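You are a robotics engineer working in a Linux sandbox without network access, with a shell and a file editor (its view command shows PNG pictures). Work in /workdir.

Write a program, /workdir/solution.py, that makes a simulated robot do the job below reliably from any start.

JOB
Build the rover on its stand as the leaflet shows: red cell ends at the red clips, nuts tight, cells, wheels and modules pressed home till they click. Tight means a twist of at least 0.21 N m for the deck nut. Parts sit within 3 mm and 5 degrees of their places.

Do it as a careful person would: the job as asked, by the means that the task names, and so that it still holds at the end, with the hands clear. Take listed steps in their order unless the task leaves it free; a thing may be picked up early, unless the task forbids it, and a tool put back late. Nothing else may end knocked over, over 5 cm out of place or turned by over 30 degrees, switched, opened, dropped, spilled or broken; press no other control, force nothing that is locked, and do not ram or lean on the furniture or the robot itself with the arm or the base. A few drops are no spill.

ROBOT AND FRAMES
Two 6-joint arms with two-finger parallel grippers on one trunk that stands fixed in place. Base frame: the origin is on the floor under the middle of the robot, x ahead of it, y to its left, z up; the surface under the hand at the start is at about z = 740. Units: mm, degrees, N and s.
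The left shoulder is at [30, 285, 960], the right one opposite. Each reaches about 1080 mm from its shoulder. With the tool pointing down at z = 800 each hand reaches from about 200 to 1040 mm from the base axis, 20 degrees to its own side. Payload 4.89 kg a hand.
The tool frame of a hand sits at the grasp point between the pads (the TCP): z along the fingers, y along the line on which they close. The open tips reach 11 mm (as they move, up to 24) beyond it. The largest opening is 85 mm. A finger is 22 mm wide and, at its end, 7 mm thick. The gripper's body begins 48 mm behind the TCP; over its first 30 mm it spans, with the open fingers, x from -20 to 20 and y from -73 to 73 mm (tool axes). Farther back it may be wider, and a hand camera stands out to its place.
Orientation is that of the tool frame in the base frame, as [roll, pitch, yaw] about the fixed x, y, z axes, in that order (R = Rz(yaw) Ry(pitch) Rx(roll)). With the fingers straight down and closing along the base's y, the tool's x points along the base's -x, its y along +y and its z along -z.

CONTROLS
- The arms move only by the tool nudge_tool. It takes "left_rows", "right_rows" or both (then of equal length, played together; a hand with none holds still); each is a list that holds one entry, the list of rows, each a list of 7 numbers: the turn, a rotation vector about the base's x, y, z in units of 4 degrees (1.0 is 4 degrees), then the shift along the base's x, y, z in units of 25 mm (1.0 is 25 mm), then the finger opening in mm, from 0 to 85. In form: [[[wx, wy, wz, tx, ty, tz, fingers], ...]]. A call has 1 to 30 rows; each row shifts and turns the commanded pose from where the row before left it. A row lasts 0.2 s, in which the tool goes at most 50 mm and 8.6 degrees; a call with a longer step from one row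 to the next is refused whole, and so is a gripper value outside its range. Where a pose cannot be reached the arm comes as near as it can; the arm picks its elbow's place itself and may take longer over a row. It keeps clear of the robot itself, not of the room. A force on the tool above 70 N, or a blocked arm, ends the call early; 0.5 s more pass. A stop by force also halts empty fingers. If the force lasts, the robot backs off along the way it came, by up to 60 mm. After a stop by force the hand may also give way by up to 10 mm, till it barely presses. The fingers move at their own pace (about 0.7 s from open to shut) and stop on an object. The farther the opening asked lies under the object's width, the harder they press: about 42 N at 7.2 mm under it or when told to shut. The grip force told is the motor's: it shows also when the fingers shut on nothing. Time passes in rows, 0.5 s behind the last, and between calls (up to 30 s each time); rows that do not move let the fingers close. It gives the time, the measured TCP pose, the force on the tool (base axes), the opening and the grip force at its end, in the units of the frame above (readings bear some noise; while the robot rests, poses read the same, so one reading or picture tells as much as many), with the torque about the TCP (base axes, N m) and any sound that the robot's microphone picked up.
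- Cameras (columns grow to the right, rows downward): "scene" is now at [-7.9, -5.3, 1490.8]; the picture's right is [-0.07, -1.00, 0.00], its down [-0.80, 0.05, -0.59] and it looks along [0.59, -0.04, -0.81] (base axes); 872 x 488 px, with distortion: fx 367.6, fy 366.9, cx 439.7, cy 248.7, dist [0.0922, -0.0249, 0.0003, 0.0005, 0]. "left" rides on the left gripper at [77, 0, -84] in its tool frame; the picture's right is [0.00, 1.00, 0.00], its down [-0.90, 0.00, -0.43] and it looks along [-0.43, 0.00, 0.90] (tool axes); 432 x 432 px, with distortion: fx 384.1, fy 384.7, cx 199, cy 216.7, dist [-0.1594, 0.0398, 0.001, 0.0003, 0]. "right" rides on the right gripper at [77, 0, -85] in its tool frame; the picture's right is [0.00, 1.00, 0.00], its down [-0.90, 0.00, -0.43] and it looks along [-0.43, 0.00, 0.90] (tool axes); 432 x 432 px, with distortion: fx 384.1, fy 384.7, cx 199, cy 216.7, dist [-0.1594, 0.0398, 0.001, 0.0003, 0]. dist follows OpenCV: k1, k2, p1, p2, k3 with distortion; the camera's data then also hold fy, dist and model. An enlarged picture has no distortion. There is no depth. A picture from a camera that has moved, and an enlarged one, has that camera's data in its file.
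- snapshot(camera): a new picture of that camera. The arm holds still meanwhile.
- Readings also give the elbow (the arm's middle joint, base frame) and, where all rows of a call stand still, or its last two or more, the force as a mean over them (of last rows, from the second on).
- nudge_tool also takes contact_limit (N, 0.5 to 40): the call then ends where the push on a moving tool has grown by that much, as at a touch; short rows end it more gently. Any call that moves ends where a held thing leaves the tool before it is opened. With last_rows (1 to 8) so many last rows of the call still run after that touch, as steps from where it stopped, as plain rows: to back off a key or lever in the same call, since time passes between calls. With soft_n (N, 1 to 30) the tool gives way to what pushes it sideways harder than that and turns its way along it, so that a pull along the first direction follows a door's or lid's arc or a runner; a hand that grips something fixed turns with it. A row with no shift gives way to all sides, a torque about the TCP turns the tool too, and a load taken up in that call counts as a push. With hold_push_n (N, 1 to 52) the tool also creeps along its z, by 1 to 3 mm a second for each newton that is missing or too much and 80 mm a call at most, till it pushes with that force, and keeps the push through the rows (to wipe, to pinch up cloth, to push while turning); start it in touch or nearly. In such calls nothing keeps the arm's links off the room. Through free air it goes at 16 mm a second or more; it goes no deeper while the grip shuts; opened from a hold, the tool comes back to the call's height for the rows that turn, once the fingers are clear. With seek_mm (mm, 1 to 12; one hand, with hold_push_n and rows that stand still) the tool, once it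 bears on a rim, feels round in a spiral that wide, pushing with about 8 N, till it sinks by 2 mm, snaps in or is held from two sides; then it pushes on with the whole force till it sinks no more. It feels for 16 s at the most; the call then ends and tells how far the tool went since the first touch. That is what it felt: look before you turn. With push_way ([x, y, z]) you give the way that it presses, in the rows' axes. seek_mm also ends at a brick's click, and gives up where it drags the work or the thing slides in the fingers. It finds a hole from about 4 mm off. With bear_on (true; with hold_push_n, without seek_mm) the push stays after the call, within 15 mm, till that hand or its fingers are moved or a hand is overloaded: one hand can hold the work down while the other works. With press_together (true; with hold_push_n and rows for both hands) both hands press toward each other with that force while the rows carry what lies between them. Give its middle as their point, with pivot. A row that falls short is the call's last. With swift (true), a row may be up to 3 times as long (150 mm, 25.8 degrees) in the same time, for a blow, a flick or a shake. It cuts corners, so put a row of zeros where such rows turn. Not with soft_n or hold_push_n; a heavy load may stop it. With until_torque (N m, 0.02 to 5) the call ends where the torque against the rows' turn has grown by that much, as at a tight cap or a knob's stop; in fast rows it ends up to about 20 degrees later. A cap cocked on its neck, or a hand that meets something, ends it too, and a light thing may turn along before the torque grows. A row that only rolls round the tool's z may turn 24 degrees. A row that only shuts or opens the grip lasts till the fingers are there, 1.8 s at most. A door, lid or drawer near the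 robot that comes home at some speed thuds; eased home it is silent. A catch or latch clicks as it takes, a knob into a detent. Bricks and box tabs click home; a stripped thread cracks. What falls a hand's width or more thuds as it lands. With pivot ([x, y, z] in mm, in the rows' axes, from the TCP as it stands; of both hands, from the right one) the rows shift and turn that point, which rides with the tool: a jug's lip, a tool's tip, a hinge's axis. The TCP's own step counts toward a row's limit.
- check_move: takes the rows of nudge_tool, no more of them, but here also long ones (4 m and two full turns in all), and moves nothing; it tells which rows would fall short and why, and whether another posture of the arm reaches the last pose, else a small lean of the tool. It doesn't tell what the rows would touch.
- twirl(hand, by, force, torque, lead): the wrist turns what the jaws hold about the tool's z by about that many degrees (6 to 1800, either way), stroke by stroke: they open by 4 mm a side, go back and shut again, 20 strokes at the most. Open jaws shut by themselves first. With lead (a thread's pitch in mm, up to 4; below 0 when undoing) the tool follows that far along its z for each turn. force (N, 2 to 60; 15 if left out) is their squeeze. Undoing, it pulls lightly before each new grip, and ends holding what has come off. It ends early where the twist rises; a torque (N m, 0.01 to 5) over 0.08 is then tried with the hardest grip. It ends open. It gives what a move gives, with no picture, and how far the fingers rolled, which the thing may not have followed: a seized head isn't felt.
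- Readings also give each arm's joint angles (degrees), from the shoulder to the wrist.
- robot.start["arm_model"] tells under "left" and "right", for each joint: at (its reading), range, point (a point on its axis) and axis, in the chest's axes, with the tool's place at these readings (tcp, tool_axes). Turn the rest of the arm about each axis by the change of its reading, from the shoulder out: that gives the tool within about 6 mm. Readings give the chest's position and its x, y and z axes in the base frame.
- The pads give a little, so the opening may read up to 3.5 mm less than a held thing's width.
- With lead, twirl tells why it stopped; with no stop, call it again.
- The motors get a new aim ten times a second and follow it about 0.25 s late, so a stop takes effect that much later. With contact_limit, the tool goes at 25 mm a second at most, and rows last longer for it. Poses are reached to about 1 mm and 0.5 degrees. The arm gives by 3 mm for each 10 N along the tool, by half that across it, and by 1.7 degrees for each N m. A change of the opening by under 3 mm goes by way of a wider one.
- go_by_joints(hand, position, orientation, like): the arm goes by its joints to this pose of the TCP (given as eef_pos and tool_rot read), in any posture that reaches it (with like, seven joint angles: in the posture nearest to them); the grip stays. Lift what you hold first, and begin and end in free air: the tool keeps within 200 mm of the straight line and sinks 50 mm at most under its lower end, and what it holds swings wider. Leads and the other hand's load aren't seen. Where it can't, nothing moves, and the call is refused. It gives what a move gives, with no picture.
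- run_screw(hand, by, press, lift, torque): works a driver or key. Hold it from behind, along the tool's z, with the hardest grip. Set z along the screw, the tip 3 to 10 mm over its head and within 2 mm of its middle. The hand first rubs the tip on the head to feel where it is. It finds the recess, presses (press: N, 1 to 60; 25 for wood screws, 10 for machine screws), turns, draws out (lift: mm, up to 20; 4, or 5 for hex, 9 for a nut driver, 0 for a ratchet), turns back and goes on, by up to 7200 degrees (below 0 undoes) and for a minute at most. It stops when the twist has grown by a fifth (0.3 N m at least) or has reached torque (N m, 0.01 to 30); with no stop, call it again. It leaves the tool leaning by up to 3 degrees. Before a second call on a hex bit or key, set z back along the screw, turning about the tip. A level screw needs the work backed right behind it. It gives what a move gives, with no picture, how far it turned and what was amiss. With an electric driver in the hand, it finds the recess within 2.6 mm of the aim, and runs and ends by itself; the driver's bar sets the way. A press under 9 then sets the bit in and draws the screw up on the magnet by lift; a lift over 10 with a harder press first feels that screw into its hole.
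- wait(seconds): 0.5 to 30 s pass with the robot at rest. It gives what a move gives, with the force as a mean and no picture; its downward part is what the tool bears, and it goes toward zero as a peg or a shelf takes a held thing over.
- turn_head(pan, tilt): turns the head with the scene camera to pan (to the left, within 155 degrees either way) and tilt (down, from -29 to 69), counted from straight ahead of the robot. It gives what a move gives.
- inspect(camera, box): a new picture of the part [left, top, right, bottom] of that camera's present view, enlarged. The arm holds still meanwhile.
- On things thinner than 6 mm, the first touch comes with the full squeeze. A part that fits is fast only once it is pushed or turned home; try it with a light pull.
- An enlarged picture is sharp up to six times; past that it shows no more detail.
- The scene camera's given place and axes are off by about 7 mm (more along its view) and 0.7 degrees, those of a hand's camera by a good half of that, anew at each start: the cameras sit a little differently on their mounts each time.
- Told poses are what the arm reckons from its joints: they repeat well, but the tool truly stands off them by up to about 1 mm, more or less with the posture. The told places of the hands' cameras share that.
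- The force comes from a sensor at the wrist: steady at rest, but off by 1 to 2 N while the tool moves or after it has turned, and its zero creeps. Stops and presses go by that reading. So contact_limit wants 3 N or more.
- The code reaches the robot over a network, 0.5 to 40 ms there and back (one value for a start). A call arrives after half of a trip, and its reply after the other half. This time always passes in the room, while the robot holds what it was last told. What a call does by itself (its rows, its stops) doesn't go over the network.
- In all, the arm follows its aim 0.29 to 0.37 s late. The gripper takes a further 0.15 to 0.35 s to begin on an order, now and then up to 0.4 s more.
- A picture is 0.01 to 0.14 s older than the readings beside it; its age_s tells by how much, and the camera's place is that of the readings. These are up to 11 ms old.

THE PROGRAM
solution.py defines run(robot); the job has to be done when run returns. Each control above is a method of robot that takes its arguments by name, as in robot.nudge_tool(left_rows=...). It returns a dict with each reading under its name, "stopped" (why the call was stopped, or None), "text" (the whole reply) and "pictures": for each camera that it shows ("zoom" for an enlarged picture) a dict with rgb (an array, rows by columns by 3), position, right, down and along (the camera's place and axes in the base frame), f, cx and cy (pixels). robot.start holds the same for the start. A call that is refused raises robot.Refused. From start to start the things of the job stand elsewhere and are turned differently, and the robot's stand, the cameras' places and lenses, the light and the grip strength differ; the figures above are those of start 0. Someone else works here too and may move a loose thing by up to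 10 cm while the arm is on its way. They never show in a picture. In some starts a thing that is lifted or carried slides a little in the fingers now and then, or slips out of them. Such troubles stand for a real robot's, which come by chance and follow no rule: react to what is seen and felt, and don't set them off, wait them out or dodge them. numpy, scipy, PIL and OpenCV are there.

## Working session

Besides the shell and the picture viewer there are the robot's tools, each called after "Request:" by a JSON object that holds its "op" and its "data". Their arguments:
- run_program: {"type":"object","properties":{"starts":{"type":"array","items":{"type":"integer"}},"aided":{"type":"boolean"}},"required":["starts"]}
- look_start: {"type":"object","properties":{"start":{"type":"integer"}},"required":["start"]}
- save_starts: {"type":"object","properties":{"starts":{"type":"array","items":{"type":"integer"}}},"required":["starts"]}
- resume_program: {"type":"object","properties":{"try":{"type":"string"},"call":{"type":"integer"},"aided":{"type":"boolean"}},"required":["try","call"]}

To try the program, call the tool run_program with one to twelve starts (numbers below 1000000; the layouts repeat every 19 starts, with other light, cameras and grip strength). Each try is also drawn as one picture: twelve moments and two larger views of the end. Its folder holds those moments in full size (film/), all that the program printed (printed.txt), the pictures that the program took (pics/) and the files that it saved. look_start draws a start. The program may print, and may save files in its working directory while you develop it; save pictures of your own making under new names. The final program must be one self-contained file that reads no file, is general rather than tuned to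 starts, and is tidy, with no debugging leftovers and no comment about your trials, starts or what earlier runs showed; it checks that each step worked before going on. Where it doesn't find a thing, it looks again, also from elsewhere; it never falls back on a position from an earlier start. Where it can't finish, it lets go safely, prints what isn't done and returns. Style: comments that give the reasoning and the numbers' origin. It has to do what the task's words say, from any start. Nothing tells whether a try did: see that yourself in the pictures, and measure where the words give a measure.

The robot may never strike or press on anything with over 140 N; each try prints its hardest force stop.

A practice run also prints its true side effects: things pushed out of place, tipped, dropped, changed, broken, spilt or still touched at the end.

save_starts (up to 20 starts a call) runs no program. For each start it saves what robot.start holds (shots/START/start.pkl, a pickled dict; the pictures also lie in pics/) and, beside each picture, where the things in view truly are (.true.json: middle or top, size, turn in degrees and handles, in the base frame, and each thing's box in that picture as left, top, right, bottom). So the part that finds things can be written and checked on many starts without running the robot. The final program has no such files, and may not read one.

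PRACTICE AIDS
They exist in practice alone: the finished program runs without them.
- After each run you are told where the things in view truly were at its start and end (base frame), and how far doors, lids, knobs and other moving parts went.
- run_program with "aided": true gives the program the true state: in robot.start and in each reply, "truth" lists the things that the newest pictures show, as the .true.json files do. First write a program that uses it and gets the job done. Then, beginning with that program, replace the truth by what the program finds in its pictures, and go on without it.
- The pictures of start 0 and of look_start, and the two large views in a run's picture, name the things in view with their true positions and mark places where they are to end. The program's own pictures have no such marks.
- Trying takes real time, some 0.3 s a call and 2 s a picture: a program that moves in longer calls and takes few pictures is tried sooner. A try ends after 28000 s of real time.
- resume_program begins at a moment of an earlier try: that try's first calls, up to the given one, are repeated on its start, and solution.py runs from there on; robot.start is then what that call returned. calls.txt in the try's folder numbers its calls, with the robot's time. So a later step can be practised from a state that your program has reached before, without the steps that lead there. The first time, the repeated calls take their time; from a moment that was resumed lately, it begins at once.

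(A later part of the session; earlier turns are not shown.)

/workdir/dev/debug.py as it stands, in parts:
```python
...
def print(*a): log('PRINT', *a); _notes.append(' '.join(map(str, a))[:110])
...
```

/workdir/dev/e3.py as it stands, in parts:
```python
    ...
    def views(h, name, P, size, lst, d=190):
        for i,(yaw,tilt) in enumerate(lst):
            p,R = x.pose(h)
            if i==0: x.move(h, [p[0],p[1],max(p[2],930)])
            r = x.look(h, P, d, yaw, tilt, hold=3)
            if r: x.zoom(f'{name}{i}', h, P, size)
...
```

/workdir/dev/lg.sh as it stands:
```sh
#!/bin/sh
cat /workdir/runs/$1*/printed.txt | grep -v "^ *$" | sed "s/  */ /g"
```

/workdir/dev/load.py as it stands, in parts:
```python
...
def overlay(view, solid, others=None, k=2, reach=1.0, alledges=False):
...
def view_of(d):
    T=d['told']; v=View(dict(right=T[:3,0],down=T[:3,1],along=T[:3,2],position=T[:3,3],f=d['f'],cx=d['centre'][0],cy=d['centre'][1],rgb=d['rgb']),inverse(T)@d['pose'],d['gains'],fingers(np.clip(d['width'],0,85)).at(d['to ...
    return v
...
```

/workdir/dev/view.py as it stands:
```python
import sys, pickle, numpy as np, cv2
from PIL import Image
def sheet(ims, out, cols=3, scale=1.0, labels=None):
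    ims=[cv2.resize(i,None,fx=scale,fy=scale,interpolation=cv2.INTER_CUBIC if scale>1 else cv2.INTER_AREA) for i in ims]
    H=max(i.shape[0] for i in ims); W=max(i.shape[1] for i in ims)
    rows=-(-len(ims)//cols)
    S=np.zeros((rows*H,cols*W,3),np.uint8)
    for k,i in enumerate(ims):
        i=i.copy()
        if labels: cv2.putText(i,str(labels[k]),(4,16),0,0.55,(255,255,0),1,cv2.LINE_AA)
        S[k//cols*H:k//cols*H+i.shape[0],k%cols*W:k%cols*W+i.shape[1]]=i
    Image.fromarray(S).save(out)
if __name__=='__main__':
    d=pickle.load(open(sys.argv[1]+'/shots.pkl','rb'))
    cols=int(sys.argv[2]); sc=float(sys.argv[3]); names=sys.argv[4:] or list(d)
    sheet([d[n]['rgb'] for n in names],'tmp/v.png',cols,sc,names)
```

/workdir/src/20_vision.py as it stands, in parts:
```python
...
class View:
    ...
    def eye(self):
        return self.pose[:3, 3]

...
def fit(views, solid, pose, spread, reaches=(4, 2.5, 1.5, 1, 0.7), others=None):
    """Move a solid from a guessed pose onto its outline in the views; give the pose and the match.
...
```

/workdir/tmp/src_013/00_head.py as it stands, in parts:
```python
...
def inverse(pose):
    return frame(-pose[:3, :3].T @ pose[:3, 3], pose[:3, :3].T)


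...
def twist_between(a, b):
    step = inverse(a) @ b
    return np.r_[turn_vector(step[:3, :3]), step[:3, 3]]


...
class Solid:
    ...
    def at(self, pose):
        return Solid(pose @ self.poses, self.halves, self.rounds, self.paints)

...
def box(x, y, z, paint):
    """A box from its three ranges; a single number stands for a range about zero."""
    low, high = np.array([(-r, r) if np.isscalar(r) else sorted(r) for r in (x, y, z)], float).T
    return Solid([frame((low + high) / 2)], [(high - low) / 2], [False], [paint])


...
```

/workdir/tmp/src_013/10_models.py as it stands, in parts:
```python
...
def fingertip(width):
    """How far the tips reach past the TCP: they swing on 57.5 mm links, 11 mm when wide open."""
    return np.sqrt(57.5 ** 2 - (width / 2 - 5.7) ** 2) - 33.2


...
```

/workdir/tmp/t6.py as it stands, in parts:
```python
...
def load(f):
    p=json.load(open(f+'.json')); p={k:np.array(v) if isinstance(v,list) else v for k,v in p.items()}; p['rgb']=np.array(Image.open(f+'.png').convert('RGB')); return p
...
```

View /workdir/tmp/v.png

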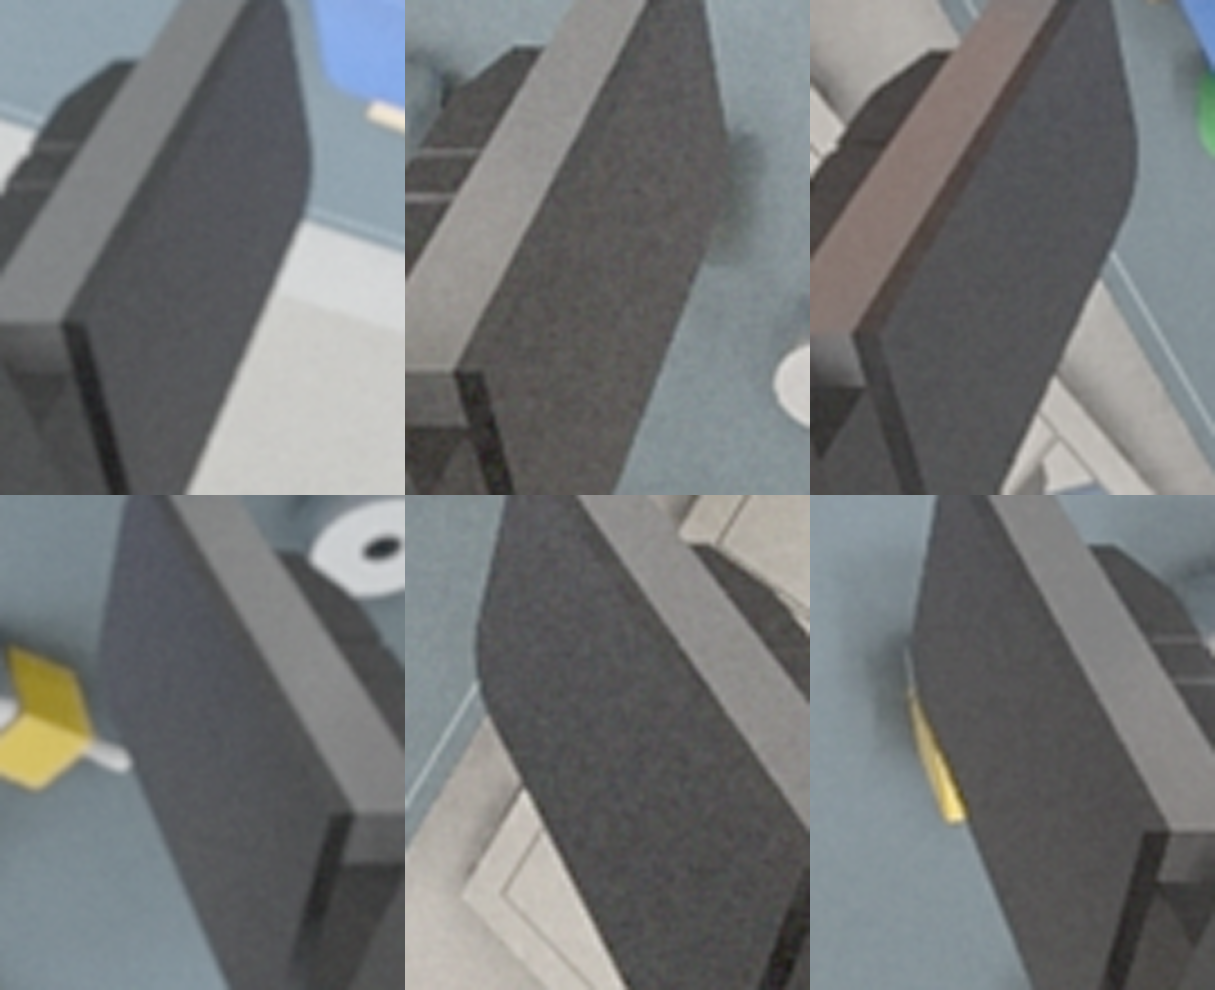

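```bash
cd /workdir && cat > tmp/t_fing3.py <<'EOF'
exec(open('/workdir/dev/load.py').read())
import os
tip=fingertip(85)
PADS=sum(box(11,(s*42.5,s*43.7),(tip-37.5,tip),BLACK) for s in (1,-1))
res=[]; ims=[]
for f in sorted(glob.glob('runs/01[0-4]*/views.pkl')):
    A=[d for d in pickle.load(open(f,'rb')) if d['tag']=='calibrate_hand']
    for side in ('left','right'):
        D=[d for d in A if d['side']==side]
        if len(D)<4: continue
        V=[]
        for d in D:
            v=view_of(d); v.hands=None; v.pose=inverse(d['tool'])@v.pose; V.append(v)
        pose,m=fit(V,PADS,np.eye(4),(0.01,0.01,1,5,5,5),(5,4,3,2,1.5,1,.7,.5))
        t=twist_between(np.eye(4),pose); res.append(np.r_[t[2:],m])
        print(f[5:16],side,res[-1], 'mount',(inverse(D[-1]['told'])@D[-1]['pose'])[:3,3].round(1),flush=True)
        if len(ims)<4: ims.append(overlay(V[-1],PADS.at(pose),k=3)[360:1000])
res=np.array(res); print(np.median(res,0),res.mean(0),res.std(0))
cv2.imwrite('tmp/v.png',np.vstack(ims[:2])[...,::-1])
EOF
OMP_NUM_THREADS=1 python3 tmp/t_fing3.py | awk 'NR%3==1 || /^\[/'
```

```text
010_start12 left [-0.14  1.93 -0.37 -0.6   0.53] mount [ 2.1 -3.8 -0.8]
010_start4/ right [ 0.09  0.71 -0.43 -0.04  0.62] mount [  2.9  -2.1 -10. ]
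010_start6/ left [-0.11  1.66  0.03 -0.06  0.47] mount [2.7 2.  9.3]
011_start19 right [ 0.1   0.96  0.1  -1.18  0.59] mount [-1.9  1.3  0.3]
011_start21 left [-0.37  1.96  0.16 -0.91  0.47] mount [ 2.3  0.8 10.3]
011_start22 right [-0.04  0.76 -0.    0.04  0.64] mount [-0.7  2.7 -4.7]
011_start27 left [ 0.15  1.73 -0.67 -0.03  0.39] mount [1.1 1.7 0.2]
011_start28 right [ 0.1   0.52 -0.   -0.1   0.56] mount [ 0.5 -4.9 -3.7]
011_start30 left [ 0.03  0.23  0.47 -0.01  0.5 ] mount [-1.3 -2.  -8.4]
011_start33 right [0.03 0.83 0.13 0.24 0.65] mount [ 1.9 -2.2 -0.7]
011_start36 left [ 0.22  1.35 -0.09 -1.02  0.55] mount [-3.2 -1.  -4.7]
012_start34 left [ 0.19  0.38 -0.47 -0.17  0.52] mount [-1.5  0.9 -0.6]
012_start36 right [ 0.28  1.11 -0.17 -0.27  0.57] mount [-5.4 -0.3 -0.7]
013_start40 left [-0.18  0.92  0.1  -1.59  0.55] mount [ 0.7 -1.   1.2]
013_start47 right [ 0.07  0.5   0.27 -0.46  0.59] mount [-6.6 -0.4  2. ]
013_start55 left [ 0.07  1.75 -0.35  0.08  0.55] mount [ 1.9 -0.3  1.7]
014_start39 right [ 0.04  0.84 -0.07 -0.16  0.58] mount [-0.8  0.7 -3.7]
014_start49 left [ 0.07  1.74 -0.36  0.04  0.5 ] mount [ 1.4 -1.2 -5. ]
[ 0.04  0.92 -0.16 -0.27  0.57] [ 0.03  1.02 -0.11 -0.48  0.57] [0.12 0.44 0.38 0.53 0.05]
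```

View /workdir/tmp/v.png

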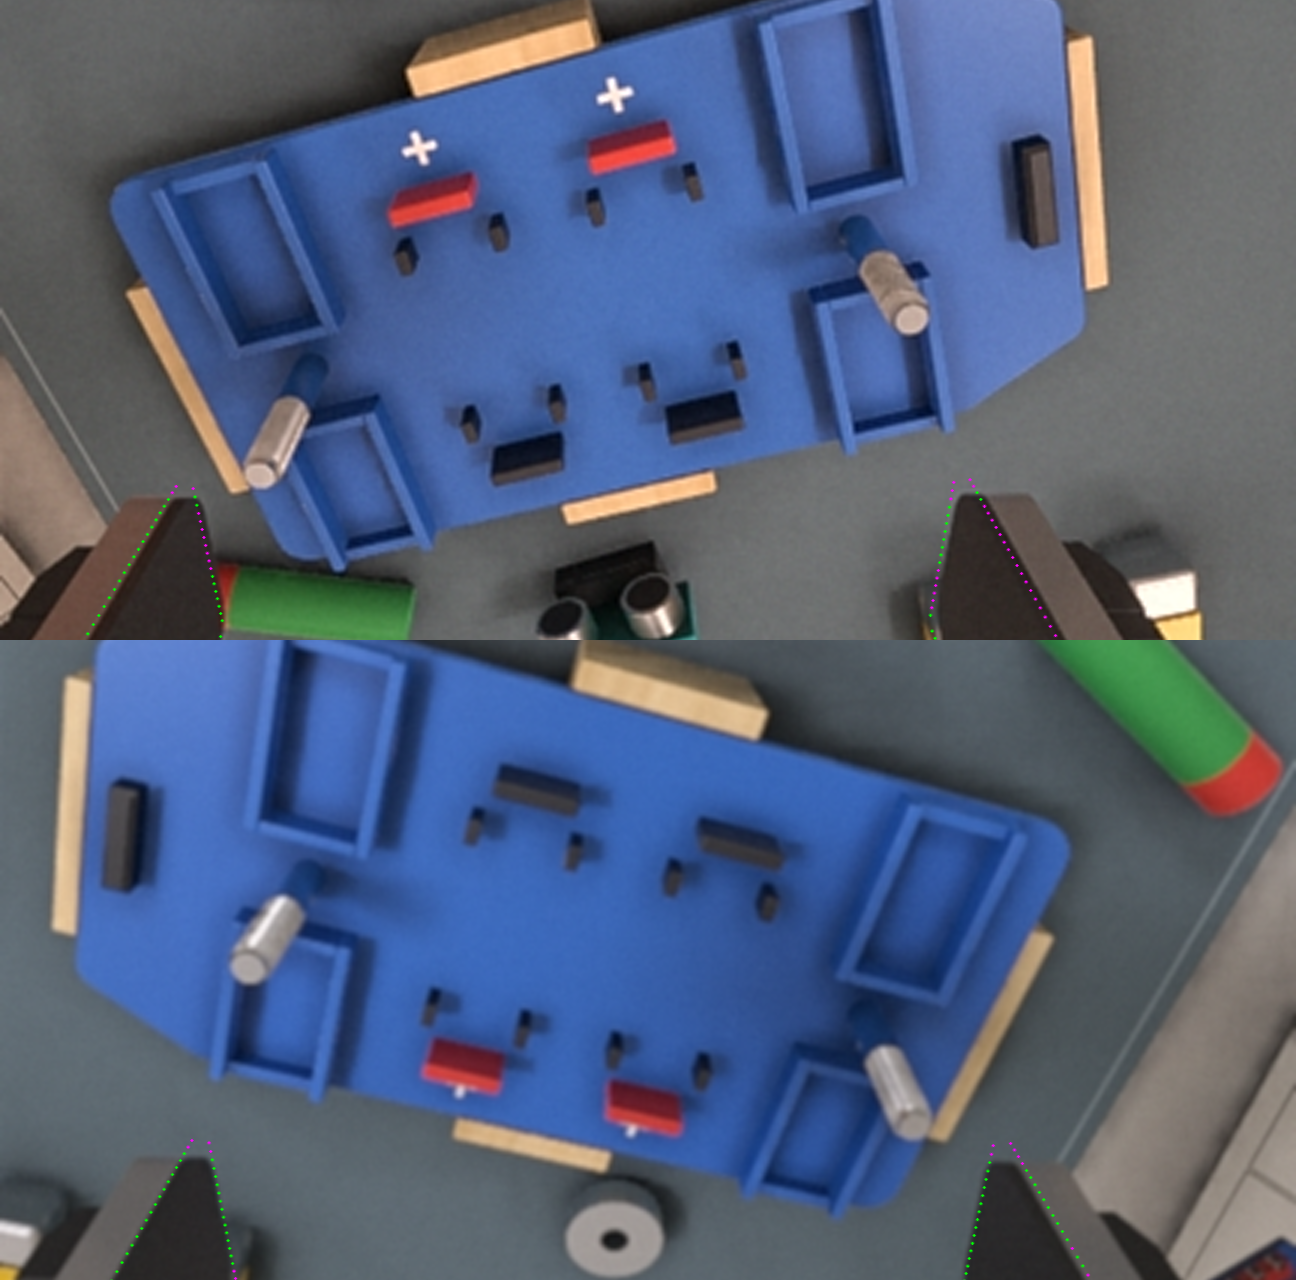

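```bash
cd /workdir && f() { grep -E "sight|nudge|insert|rise" | sed 's/\[[0-9]* [0-9]*s c[0-9]*\] //; s/nudge //; s/stopped in row [0-9]* ([a-z]* hand)://; s/the tool felt.*//' | cut -c1-175; }; for r in 013_start47 014_start49 013_start52; do echo "== $r"; dev/lg.sh $r | awk '/==== cell/{p=1} /==== line/{p=0} p' | f; done; for r in 013_start40 013_start47 013_start52 014_start49; do echo "== $r";  dev/lg.sh $r | awk '/==== wheel/{p=1} /==== contr/{p=0} p' | f | grep -v insert; done
```

```text
== 013_start47
v21 sight cell w 17.6 score 0.58 load moved [-1.22 -0.72 0.04] turned [ 0. 0.4 -0.4] rover [-0.15 0.94 -0.06]
cont=4 off [ 0.27 -0.25 5.67] F [-0.4 0.4 -1.4] w 17.6 TOUCH :: 
hold=9 off [ 0.47 -0.25 0.07] F [-2.9 2. 8.7] w 17.6 None :: heard: snap
insert cell True off [ 0.47 -0.15 0.07]
cont=4 F [-0.1 0.1 0.3] w 65.1 TOUCH :: 
v25 sight cell w 17.6 score 0.66 load moved [0.08 0.28 0.08] turned [-0. 0.1 0.1] rover [-0.19 0.15 0.12]
cont=4 off [-0.33 -0.44 12.41] F [ 1.4 -0.2 0.1] w 17.6 TOUCH :: 
hold=9 off [0.17 0.46 5.61] F [-0.5 4.1 7.1] w 17.6 None :: 
hold=9 seek=4 off [-1.83 1.06 4.91] F [ 1.1 -0.8 0.1] w 17.6  it sank and bears again, or is held from two sides :: the left tool went since the first touch: [-1.9, 0.6, -0.6]
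hold=14 off [-1.23 0.96 4.51] F [ 0.3 1.2 12.7] w 17.6 None :: 
insert cell False off [-1.13 0.96 4.61]
v26 sight cell w 17.6 score 0.61 load moved [-0.35 -0.11 -1.07] turned [ 0. -9.3 0.3] rover [ 0.67 -0.26 0.7 ]
cont=4 off [-0.26 0.42 6.36] F [-0.3 -0.8 -0.2] w 17.6 TOUCH :: 
hold=9 off [-0.26 0.22 1.16] F [-1.3 0.7 5.3] w 17.6 None :: heard: snap
insert cell True off [-0.26 0.22 1.06]
== 014_start49
v20 sight cell w 17.6 score 0.64 load moved [ 0.92 -1.21 0.09] turned [ 0. 1.4 -0.1] rover [ 0.14 -0.14 0.37]
cont=4 off [-0.41 0.11 12.06] F [0. 0.1 0.6] w 17.6 TOUCH :: 
hold=9 off [-0.11 0.21 9.36] F [-0.1 1.2 6.5] w 17.6 None :: 
hold=9 seek=4 off [-1.11 0.91 4.76] F [ 0.2 -0.3 0.4] w 17.6  it sank and bears again, or is held from two sides :: the left tool went since the first touch: [-1.2, 1.0, -4.6]
hold=14 off [-1.01 0.91 4.16] F [-3.5 0.9 12.5] w 17.6 None :: 
insert cell False off [-0.81 0.91 4.26]
v21 sight cell w 17.6 score 0.58 load moved [-2.29 0.42 1.49] turned [ 0. -6.6 0.3] rover [-1.46 0.54 -5.27]
cont=4 off [ 0.79 0.24 12.31] F [ 0. -0.2 -1.2] w 17.6 TOUCH :: 
hold=9 off [0.19 0.14 3.21] F [-1.2 -0.1 6. ] w 17.6 None :: heard: snap
insert cell True off [0.19 0.04 3.21]
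cont=4 F [0.4 0.7 1. ] w 24.3 TOUCH :: 
v23 sight cell w 17.6 score 0.56 load moved [-0.45 0.41 0.05] turned [-0. 0.4 -0.2] rover [-0.02 0.25 1.46]
cont=4 off [ 0.16 -0.29 8.84] F [-0.1 -0.1 0.5] w 17.6 TOUCH :: 
hold=9 off [ 0.36 -0.79 4.04] F [-1.7 1.1 6.6] w 17.6 None :: heard: snap
insert cell True off [ 0.36 -0.79 4.14]
== 013_start52
v23 sight cell w 17.5 score 0.6 load moved [ 0.61 -0.39 0.07] turned [-0. -0.6 -0.3] rover [ 0.06 0.43 -0.01]
cont=4 off [-0.1 0.13 5.38] F [-0.3 0.1 1. ] w 17.5 TOUCH :: 
hold=9 off [ 0.1 -0.17 0.68] F [-1.4 1. 5.8] w 17.5 None :: heard: snap
insert cell True off [ 0.1 -0.17 0.68]
v25 sight cell w 17.5 score 0.68 load moved [-0.02 0.08 0.11] turned [-0. 0.4 0.1] rover [-0.18 0.11 -0.43]
cont=4 off [ 0.18 0.15 11.14] F [0.9 0.3 0.5] w 17.5 TOUCH :: 
hold=9 off [-0.12 0.45 5.74] F [-1.5 1.2 7.5] w 17.5 None :: 
hold=9 seek=4 off [-0.22 0.75 2.24] F [ 0.5 -0.4 0.5] w 17.5  it sank and bears again, or is held from two sides :: the left tool went since the first touch: [-0.2, 0.0, -3.5]
hold=9 off [-0.12 0.75 2.04] F [-2.2 0.8 9.4] w 17.5 None :: 
insert cell True off [-0.12 0.75 2.04]
== 013_start40
v50 sight wheel w 56.1 score 0.56 load moved [0.16 0.37 0.06] turned [ 0. -1. 0.] rover [0.06 0.06 0.69]
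cont=4 off [-0.12 11.31 -0.1 ] F [ 0.9 0.3 -0.1] w 56.1 TOUCH :: 
hold=9 off [ 0.18 -0.79 0. ] F [ 0.1 6. -0.2] w 56.1 None :: heard: snap
cont=4 F [ 0. -0.5 0.3] w 56.1 TOUCH :: 
v54 sight wheel w 56.1 score 0.59 load moved [0.62 0.34 0.02] turned [-0. -0.4 -0. ] rover [-0.02 0.52 0.36]
hold=9 off [ 0.04 -2.06 -0.2 ] F [-1.7 10.2 4. ] w 56.1 None :: heard: snap
v56 sight wheel w 56.1 score 0.48 load moved [ 0.65 -0.37 0.27] turned [-0. -3. -0.] rover [ 1.17 -0.03 -0.81]
cont=4 off [ 0.07 -12.75 1.32] F [ 0. -0.2 0.6] w 56.1 TOUCH :: 
hold=9 off [ 0.17 -4.65 1.22] F [ 0.6 -1.7 2.4] w 56.1 None :: 
hold=9 seek=4 off [0.37 0.55 1.72] F [ 0.5 -2.7 0.7] w 56.1  it sank and bears again, or is held from two sides :: the right tool went since the first touch: [0.0, 2.5, 0.5] |
hold=9 off [0.37 0.15 1.72] F [-0.5 -8.5 1.1] w 56.1 None :: 
v58 sight wheel w 56.1 score 0.5 load moved [ 0.26 -0.2 2.25] turned [-0. 7.5 -0. ] rover [ 0.39 -0.25 0.12]
cont=4 off [ 0.2 -11.39 -0.67] F [ 0. -0.8 -1.4] w 56.1 TOUCH :: 
hold=9 off [ -0.3 -10.09 -0.57] F [-2.2 -8.1 -2.3] w 56.1 None :: 
hold=9 seek=4 off [-1.5 2.11 -1.27] F [-0.2 -0.5 -0.6] w 56.1  it sank and bears again, or is held from two sides :: the right tool went since the first touch: [-1.6, 12.4, -0
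hold=9 off [-1.4 2.61 -0.97] F [-2.8 -8.8 -0.6] w 56.1 None :: 
== 013_start47
v53 sight wheel w 55.8 score 0.54 load moved [ 0.66 -0.12 0. ] turned [0. 0.2 0. ] rover [ 0.18 -0.31 1.5 ]
hold=9 off [ 0.52 -2.8 0.1 ] F [-0.7 9.1 -0.4] w 55.8 None :: heard: snap
v55 sight wheel w 56.2 score 0.52 load moved [ 0.64 -0.37 0.22] turned [ 0. -1.9 0. ] rover [-0.9 -0.21 -0.41]
cont=4 off [-0.6 10.26 -0. ] F [-0.3 -0.8 -0.2] w 56.2 TOUCH :: 
hold=9 off [-0.7 -2.14 0.4 ] F [-0.3 5.7 -0.2] w 56.2 None :: heard: snap
v57 sight wheel w 56.2 score 0.47 load moved [ 0.31 -0.28 0.25] turned [-0.2 0.5 -0.4] rover [ 0.61 0.15 -1.6 ]
cont=4 off [ 0.22 -11.93 0.11] F [-0.2 -0.6 -0.6] w 56.2 TOUCH :: 
hold=9 off [ 0.52 -8.23 0.51] F [ 2.4 -2.3 1.3] w 56.2 None :: 
hold=9 seek=4 off [0.42 1.27 1.11] F [ 1.2 -2.6 0.2] w 56.2  it sank and bears again, or is held from two sides :: the right tool went since the first touch: [0.6, 1.0, 0.6] |
hold=9 off [0.82 1.57 1.31] F [-1.9 -9.8 -0.3] w 56.2 None :: 
v59 sight wheel w 56.2 score 0.57 load moved [-0.22 0.1 1.69] turned [-0. 0.2 -0. ] rover [0.77 0.25 1. ]
cont=4 off [ 0.11 -11.03 0.26] F [-0.1 -0.2 -0.9] w 56.2 TOUCH :: 
hold=9 off [-0.29 -4.63 0.06] F [-2.3 -1. -0.3] w 56.2 None :: 
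hold=9 seek=4 off [-1.49 2.67 0.26] F [-1.1 -1.7 -1.1] w 56.2  it sank and bears again, or is held from two sides :: the right tool went since the first touch: [-1.2, 1.3, 0.3
hold=9 off [-1.79 2.97 0.36] F [-2.1 -7.5 -1. ] w 56.2 None :: 
== 013_start52
v48 sight wheel w 56.1 score 0.58 load moved [-1.69 0.05 1.48] turned [0.1 1.6 0.1] rover [ 0.37 -1.31 -1.26]
hold=9 off [ 0.39 -1.46 -0. ] F [-1. 9.4 2.3] w 56.1 None :: heard: snap
v50 sight wheel w 56.1 score 0.56 load moved [-1.21 0.26 1.8 ] turned [0.2 0.4 0.2] rover [-0.02 0.52 0.62]
cont=4 off [-0.19 -2.03 -0.1 ] F [-1.2 2. 0.3] w 56.1 None :: heard: snap
hold=9 off [-0.29 -3.13 -0. ] F [-4.8 10.3 0.5] w 56.1 None :: 
v52 sight wheel w 56.1 score 0.56 load moved [ 1.12 -0.28 0.02] turned [-0. -0.6 -0. ] rover [1.17 0.66 0.21]
hold=9 off [-0.06 0.92 0.65] F [-1.3 -8.1 1.7] w 56.1 None :: heard: snap
v54 sight wheel w 56.1 score 0.56 load moved [ 0.76 -0.16 -0.17] turned [-0. 0.4 -0. ] rover [ 0.08 0.54 -0.05]
cont=4 off [ -0.53 -10.32 -0.3 ] F [-0.1 -1.2 -0.4] w 56.1 TOUCH :: 
hold=9 off [-1.03 1.98 -0.4 ] F [-2. -5.3 -0.1] w 56.1 None :: heard: snap
== 014_start49
v50 sight wheel w 56.0 score 0.57 load moved [-2.02 -1.33 2.16] turned [-0. 0.9 -0. ] rover [ 0.43 -0.15 0.48]
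hold=9 off [ 0.08 -2.48 0.49] F [-1. 8.9 1.5] w 56.0 None :: heard: snap
v52 sight wheel w 56.0 score 0.57 load moved [-0.76 -1.25 2.16] turned [0. 2.3 0. ] rover [-0.71 0.22 0.24]
hold=9 off [-0.42 -2.69 -0.65] F [-4.7 9.5 3. ] w 56.0 None :: heard: snap
v54 sight wheel w 56.0 score 0.56 load moved [ 0.76 -0.26 -0.19] turned [0. 0.5 0. ] rover [ 0.93 1.17 -1.24]
hold=9 off [0.44 2.22 0.53] F [ -1.8 -10.8 0.4] w 56.0 None :: heard: snap
v58 sight wheel w 55.7 score 0.55 load moved [ 0.61 -0.22 -0.32] turned [-0. 1.2 -0.1] rover [0.26 0.04 1. ]
hold=9 off [-0.78 2.09 -0.18] F [-3.2 -8.3 -1. ] w 55.7 None :: heard: snap
```

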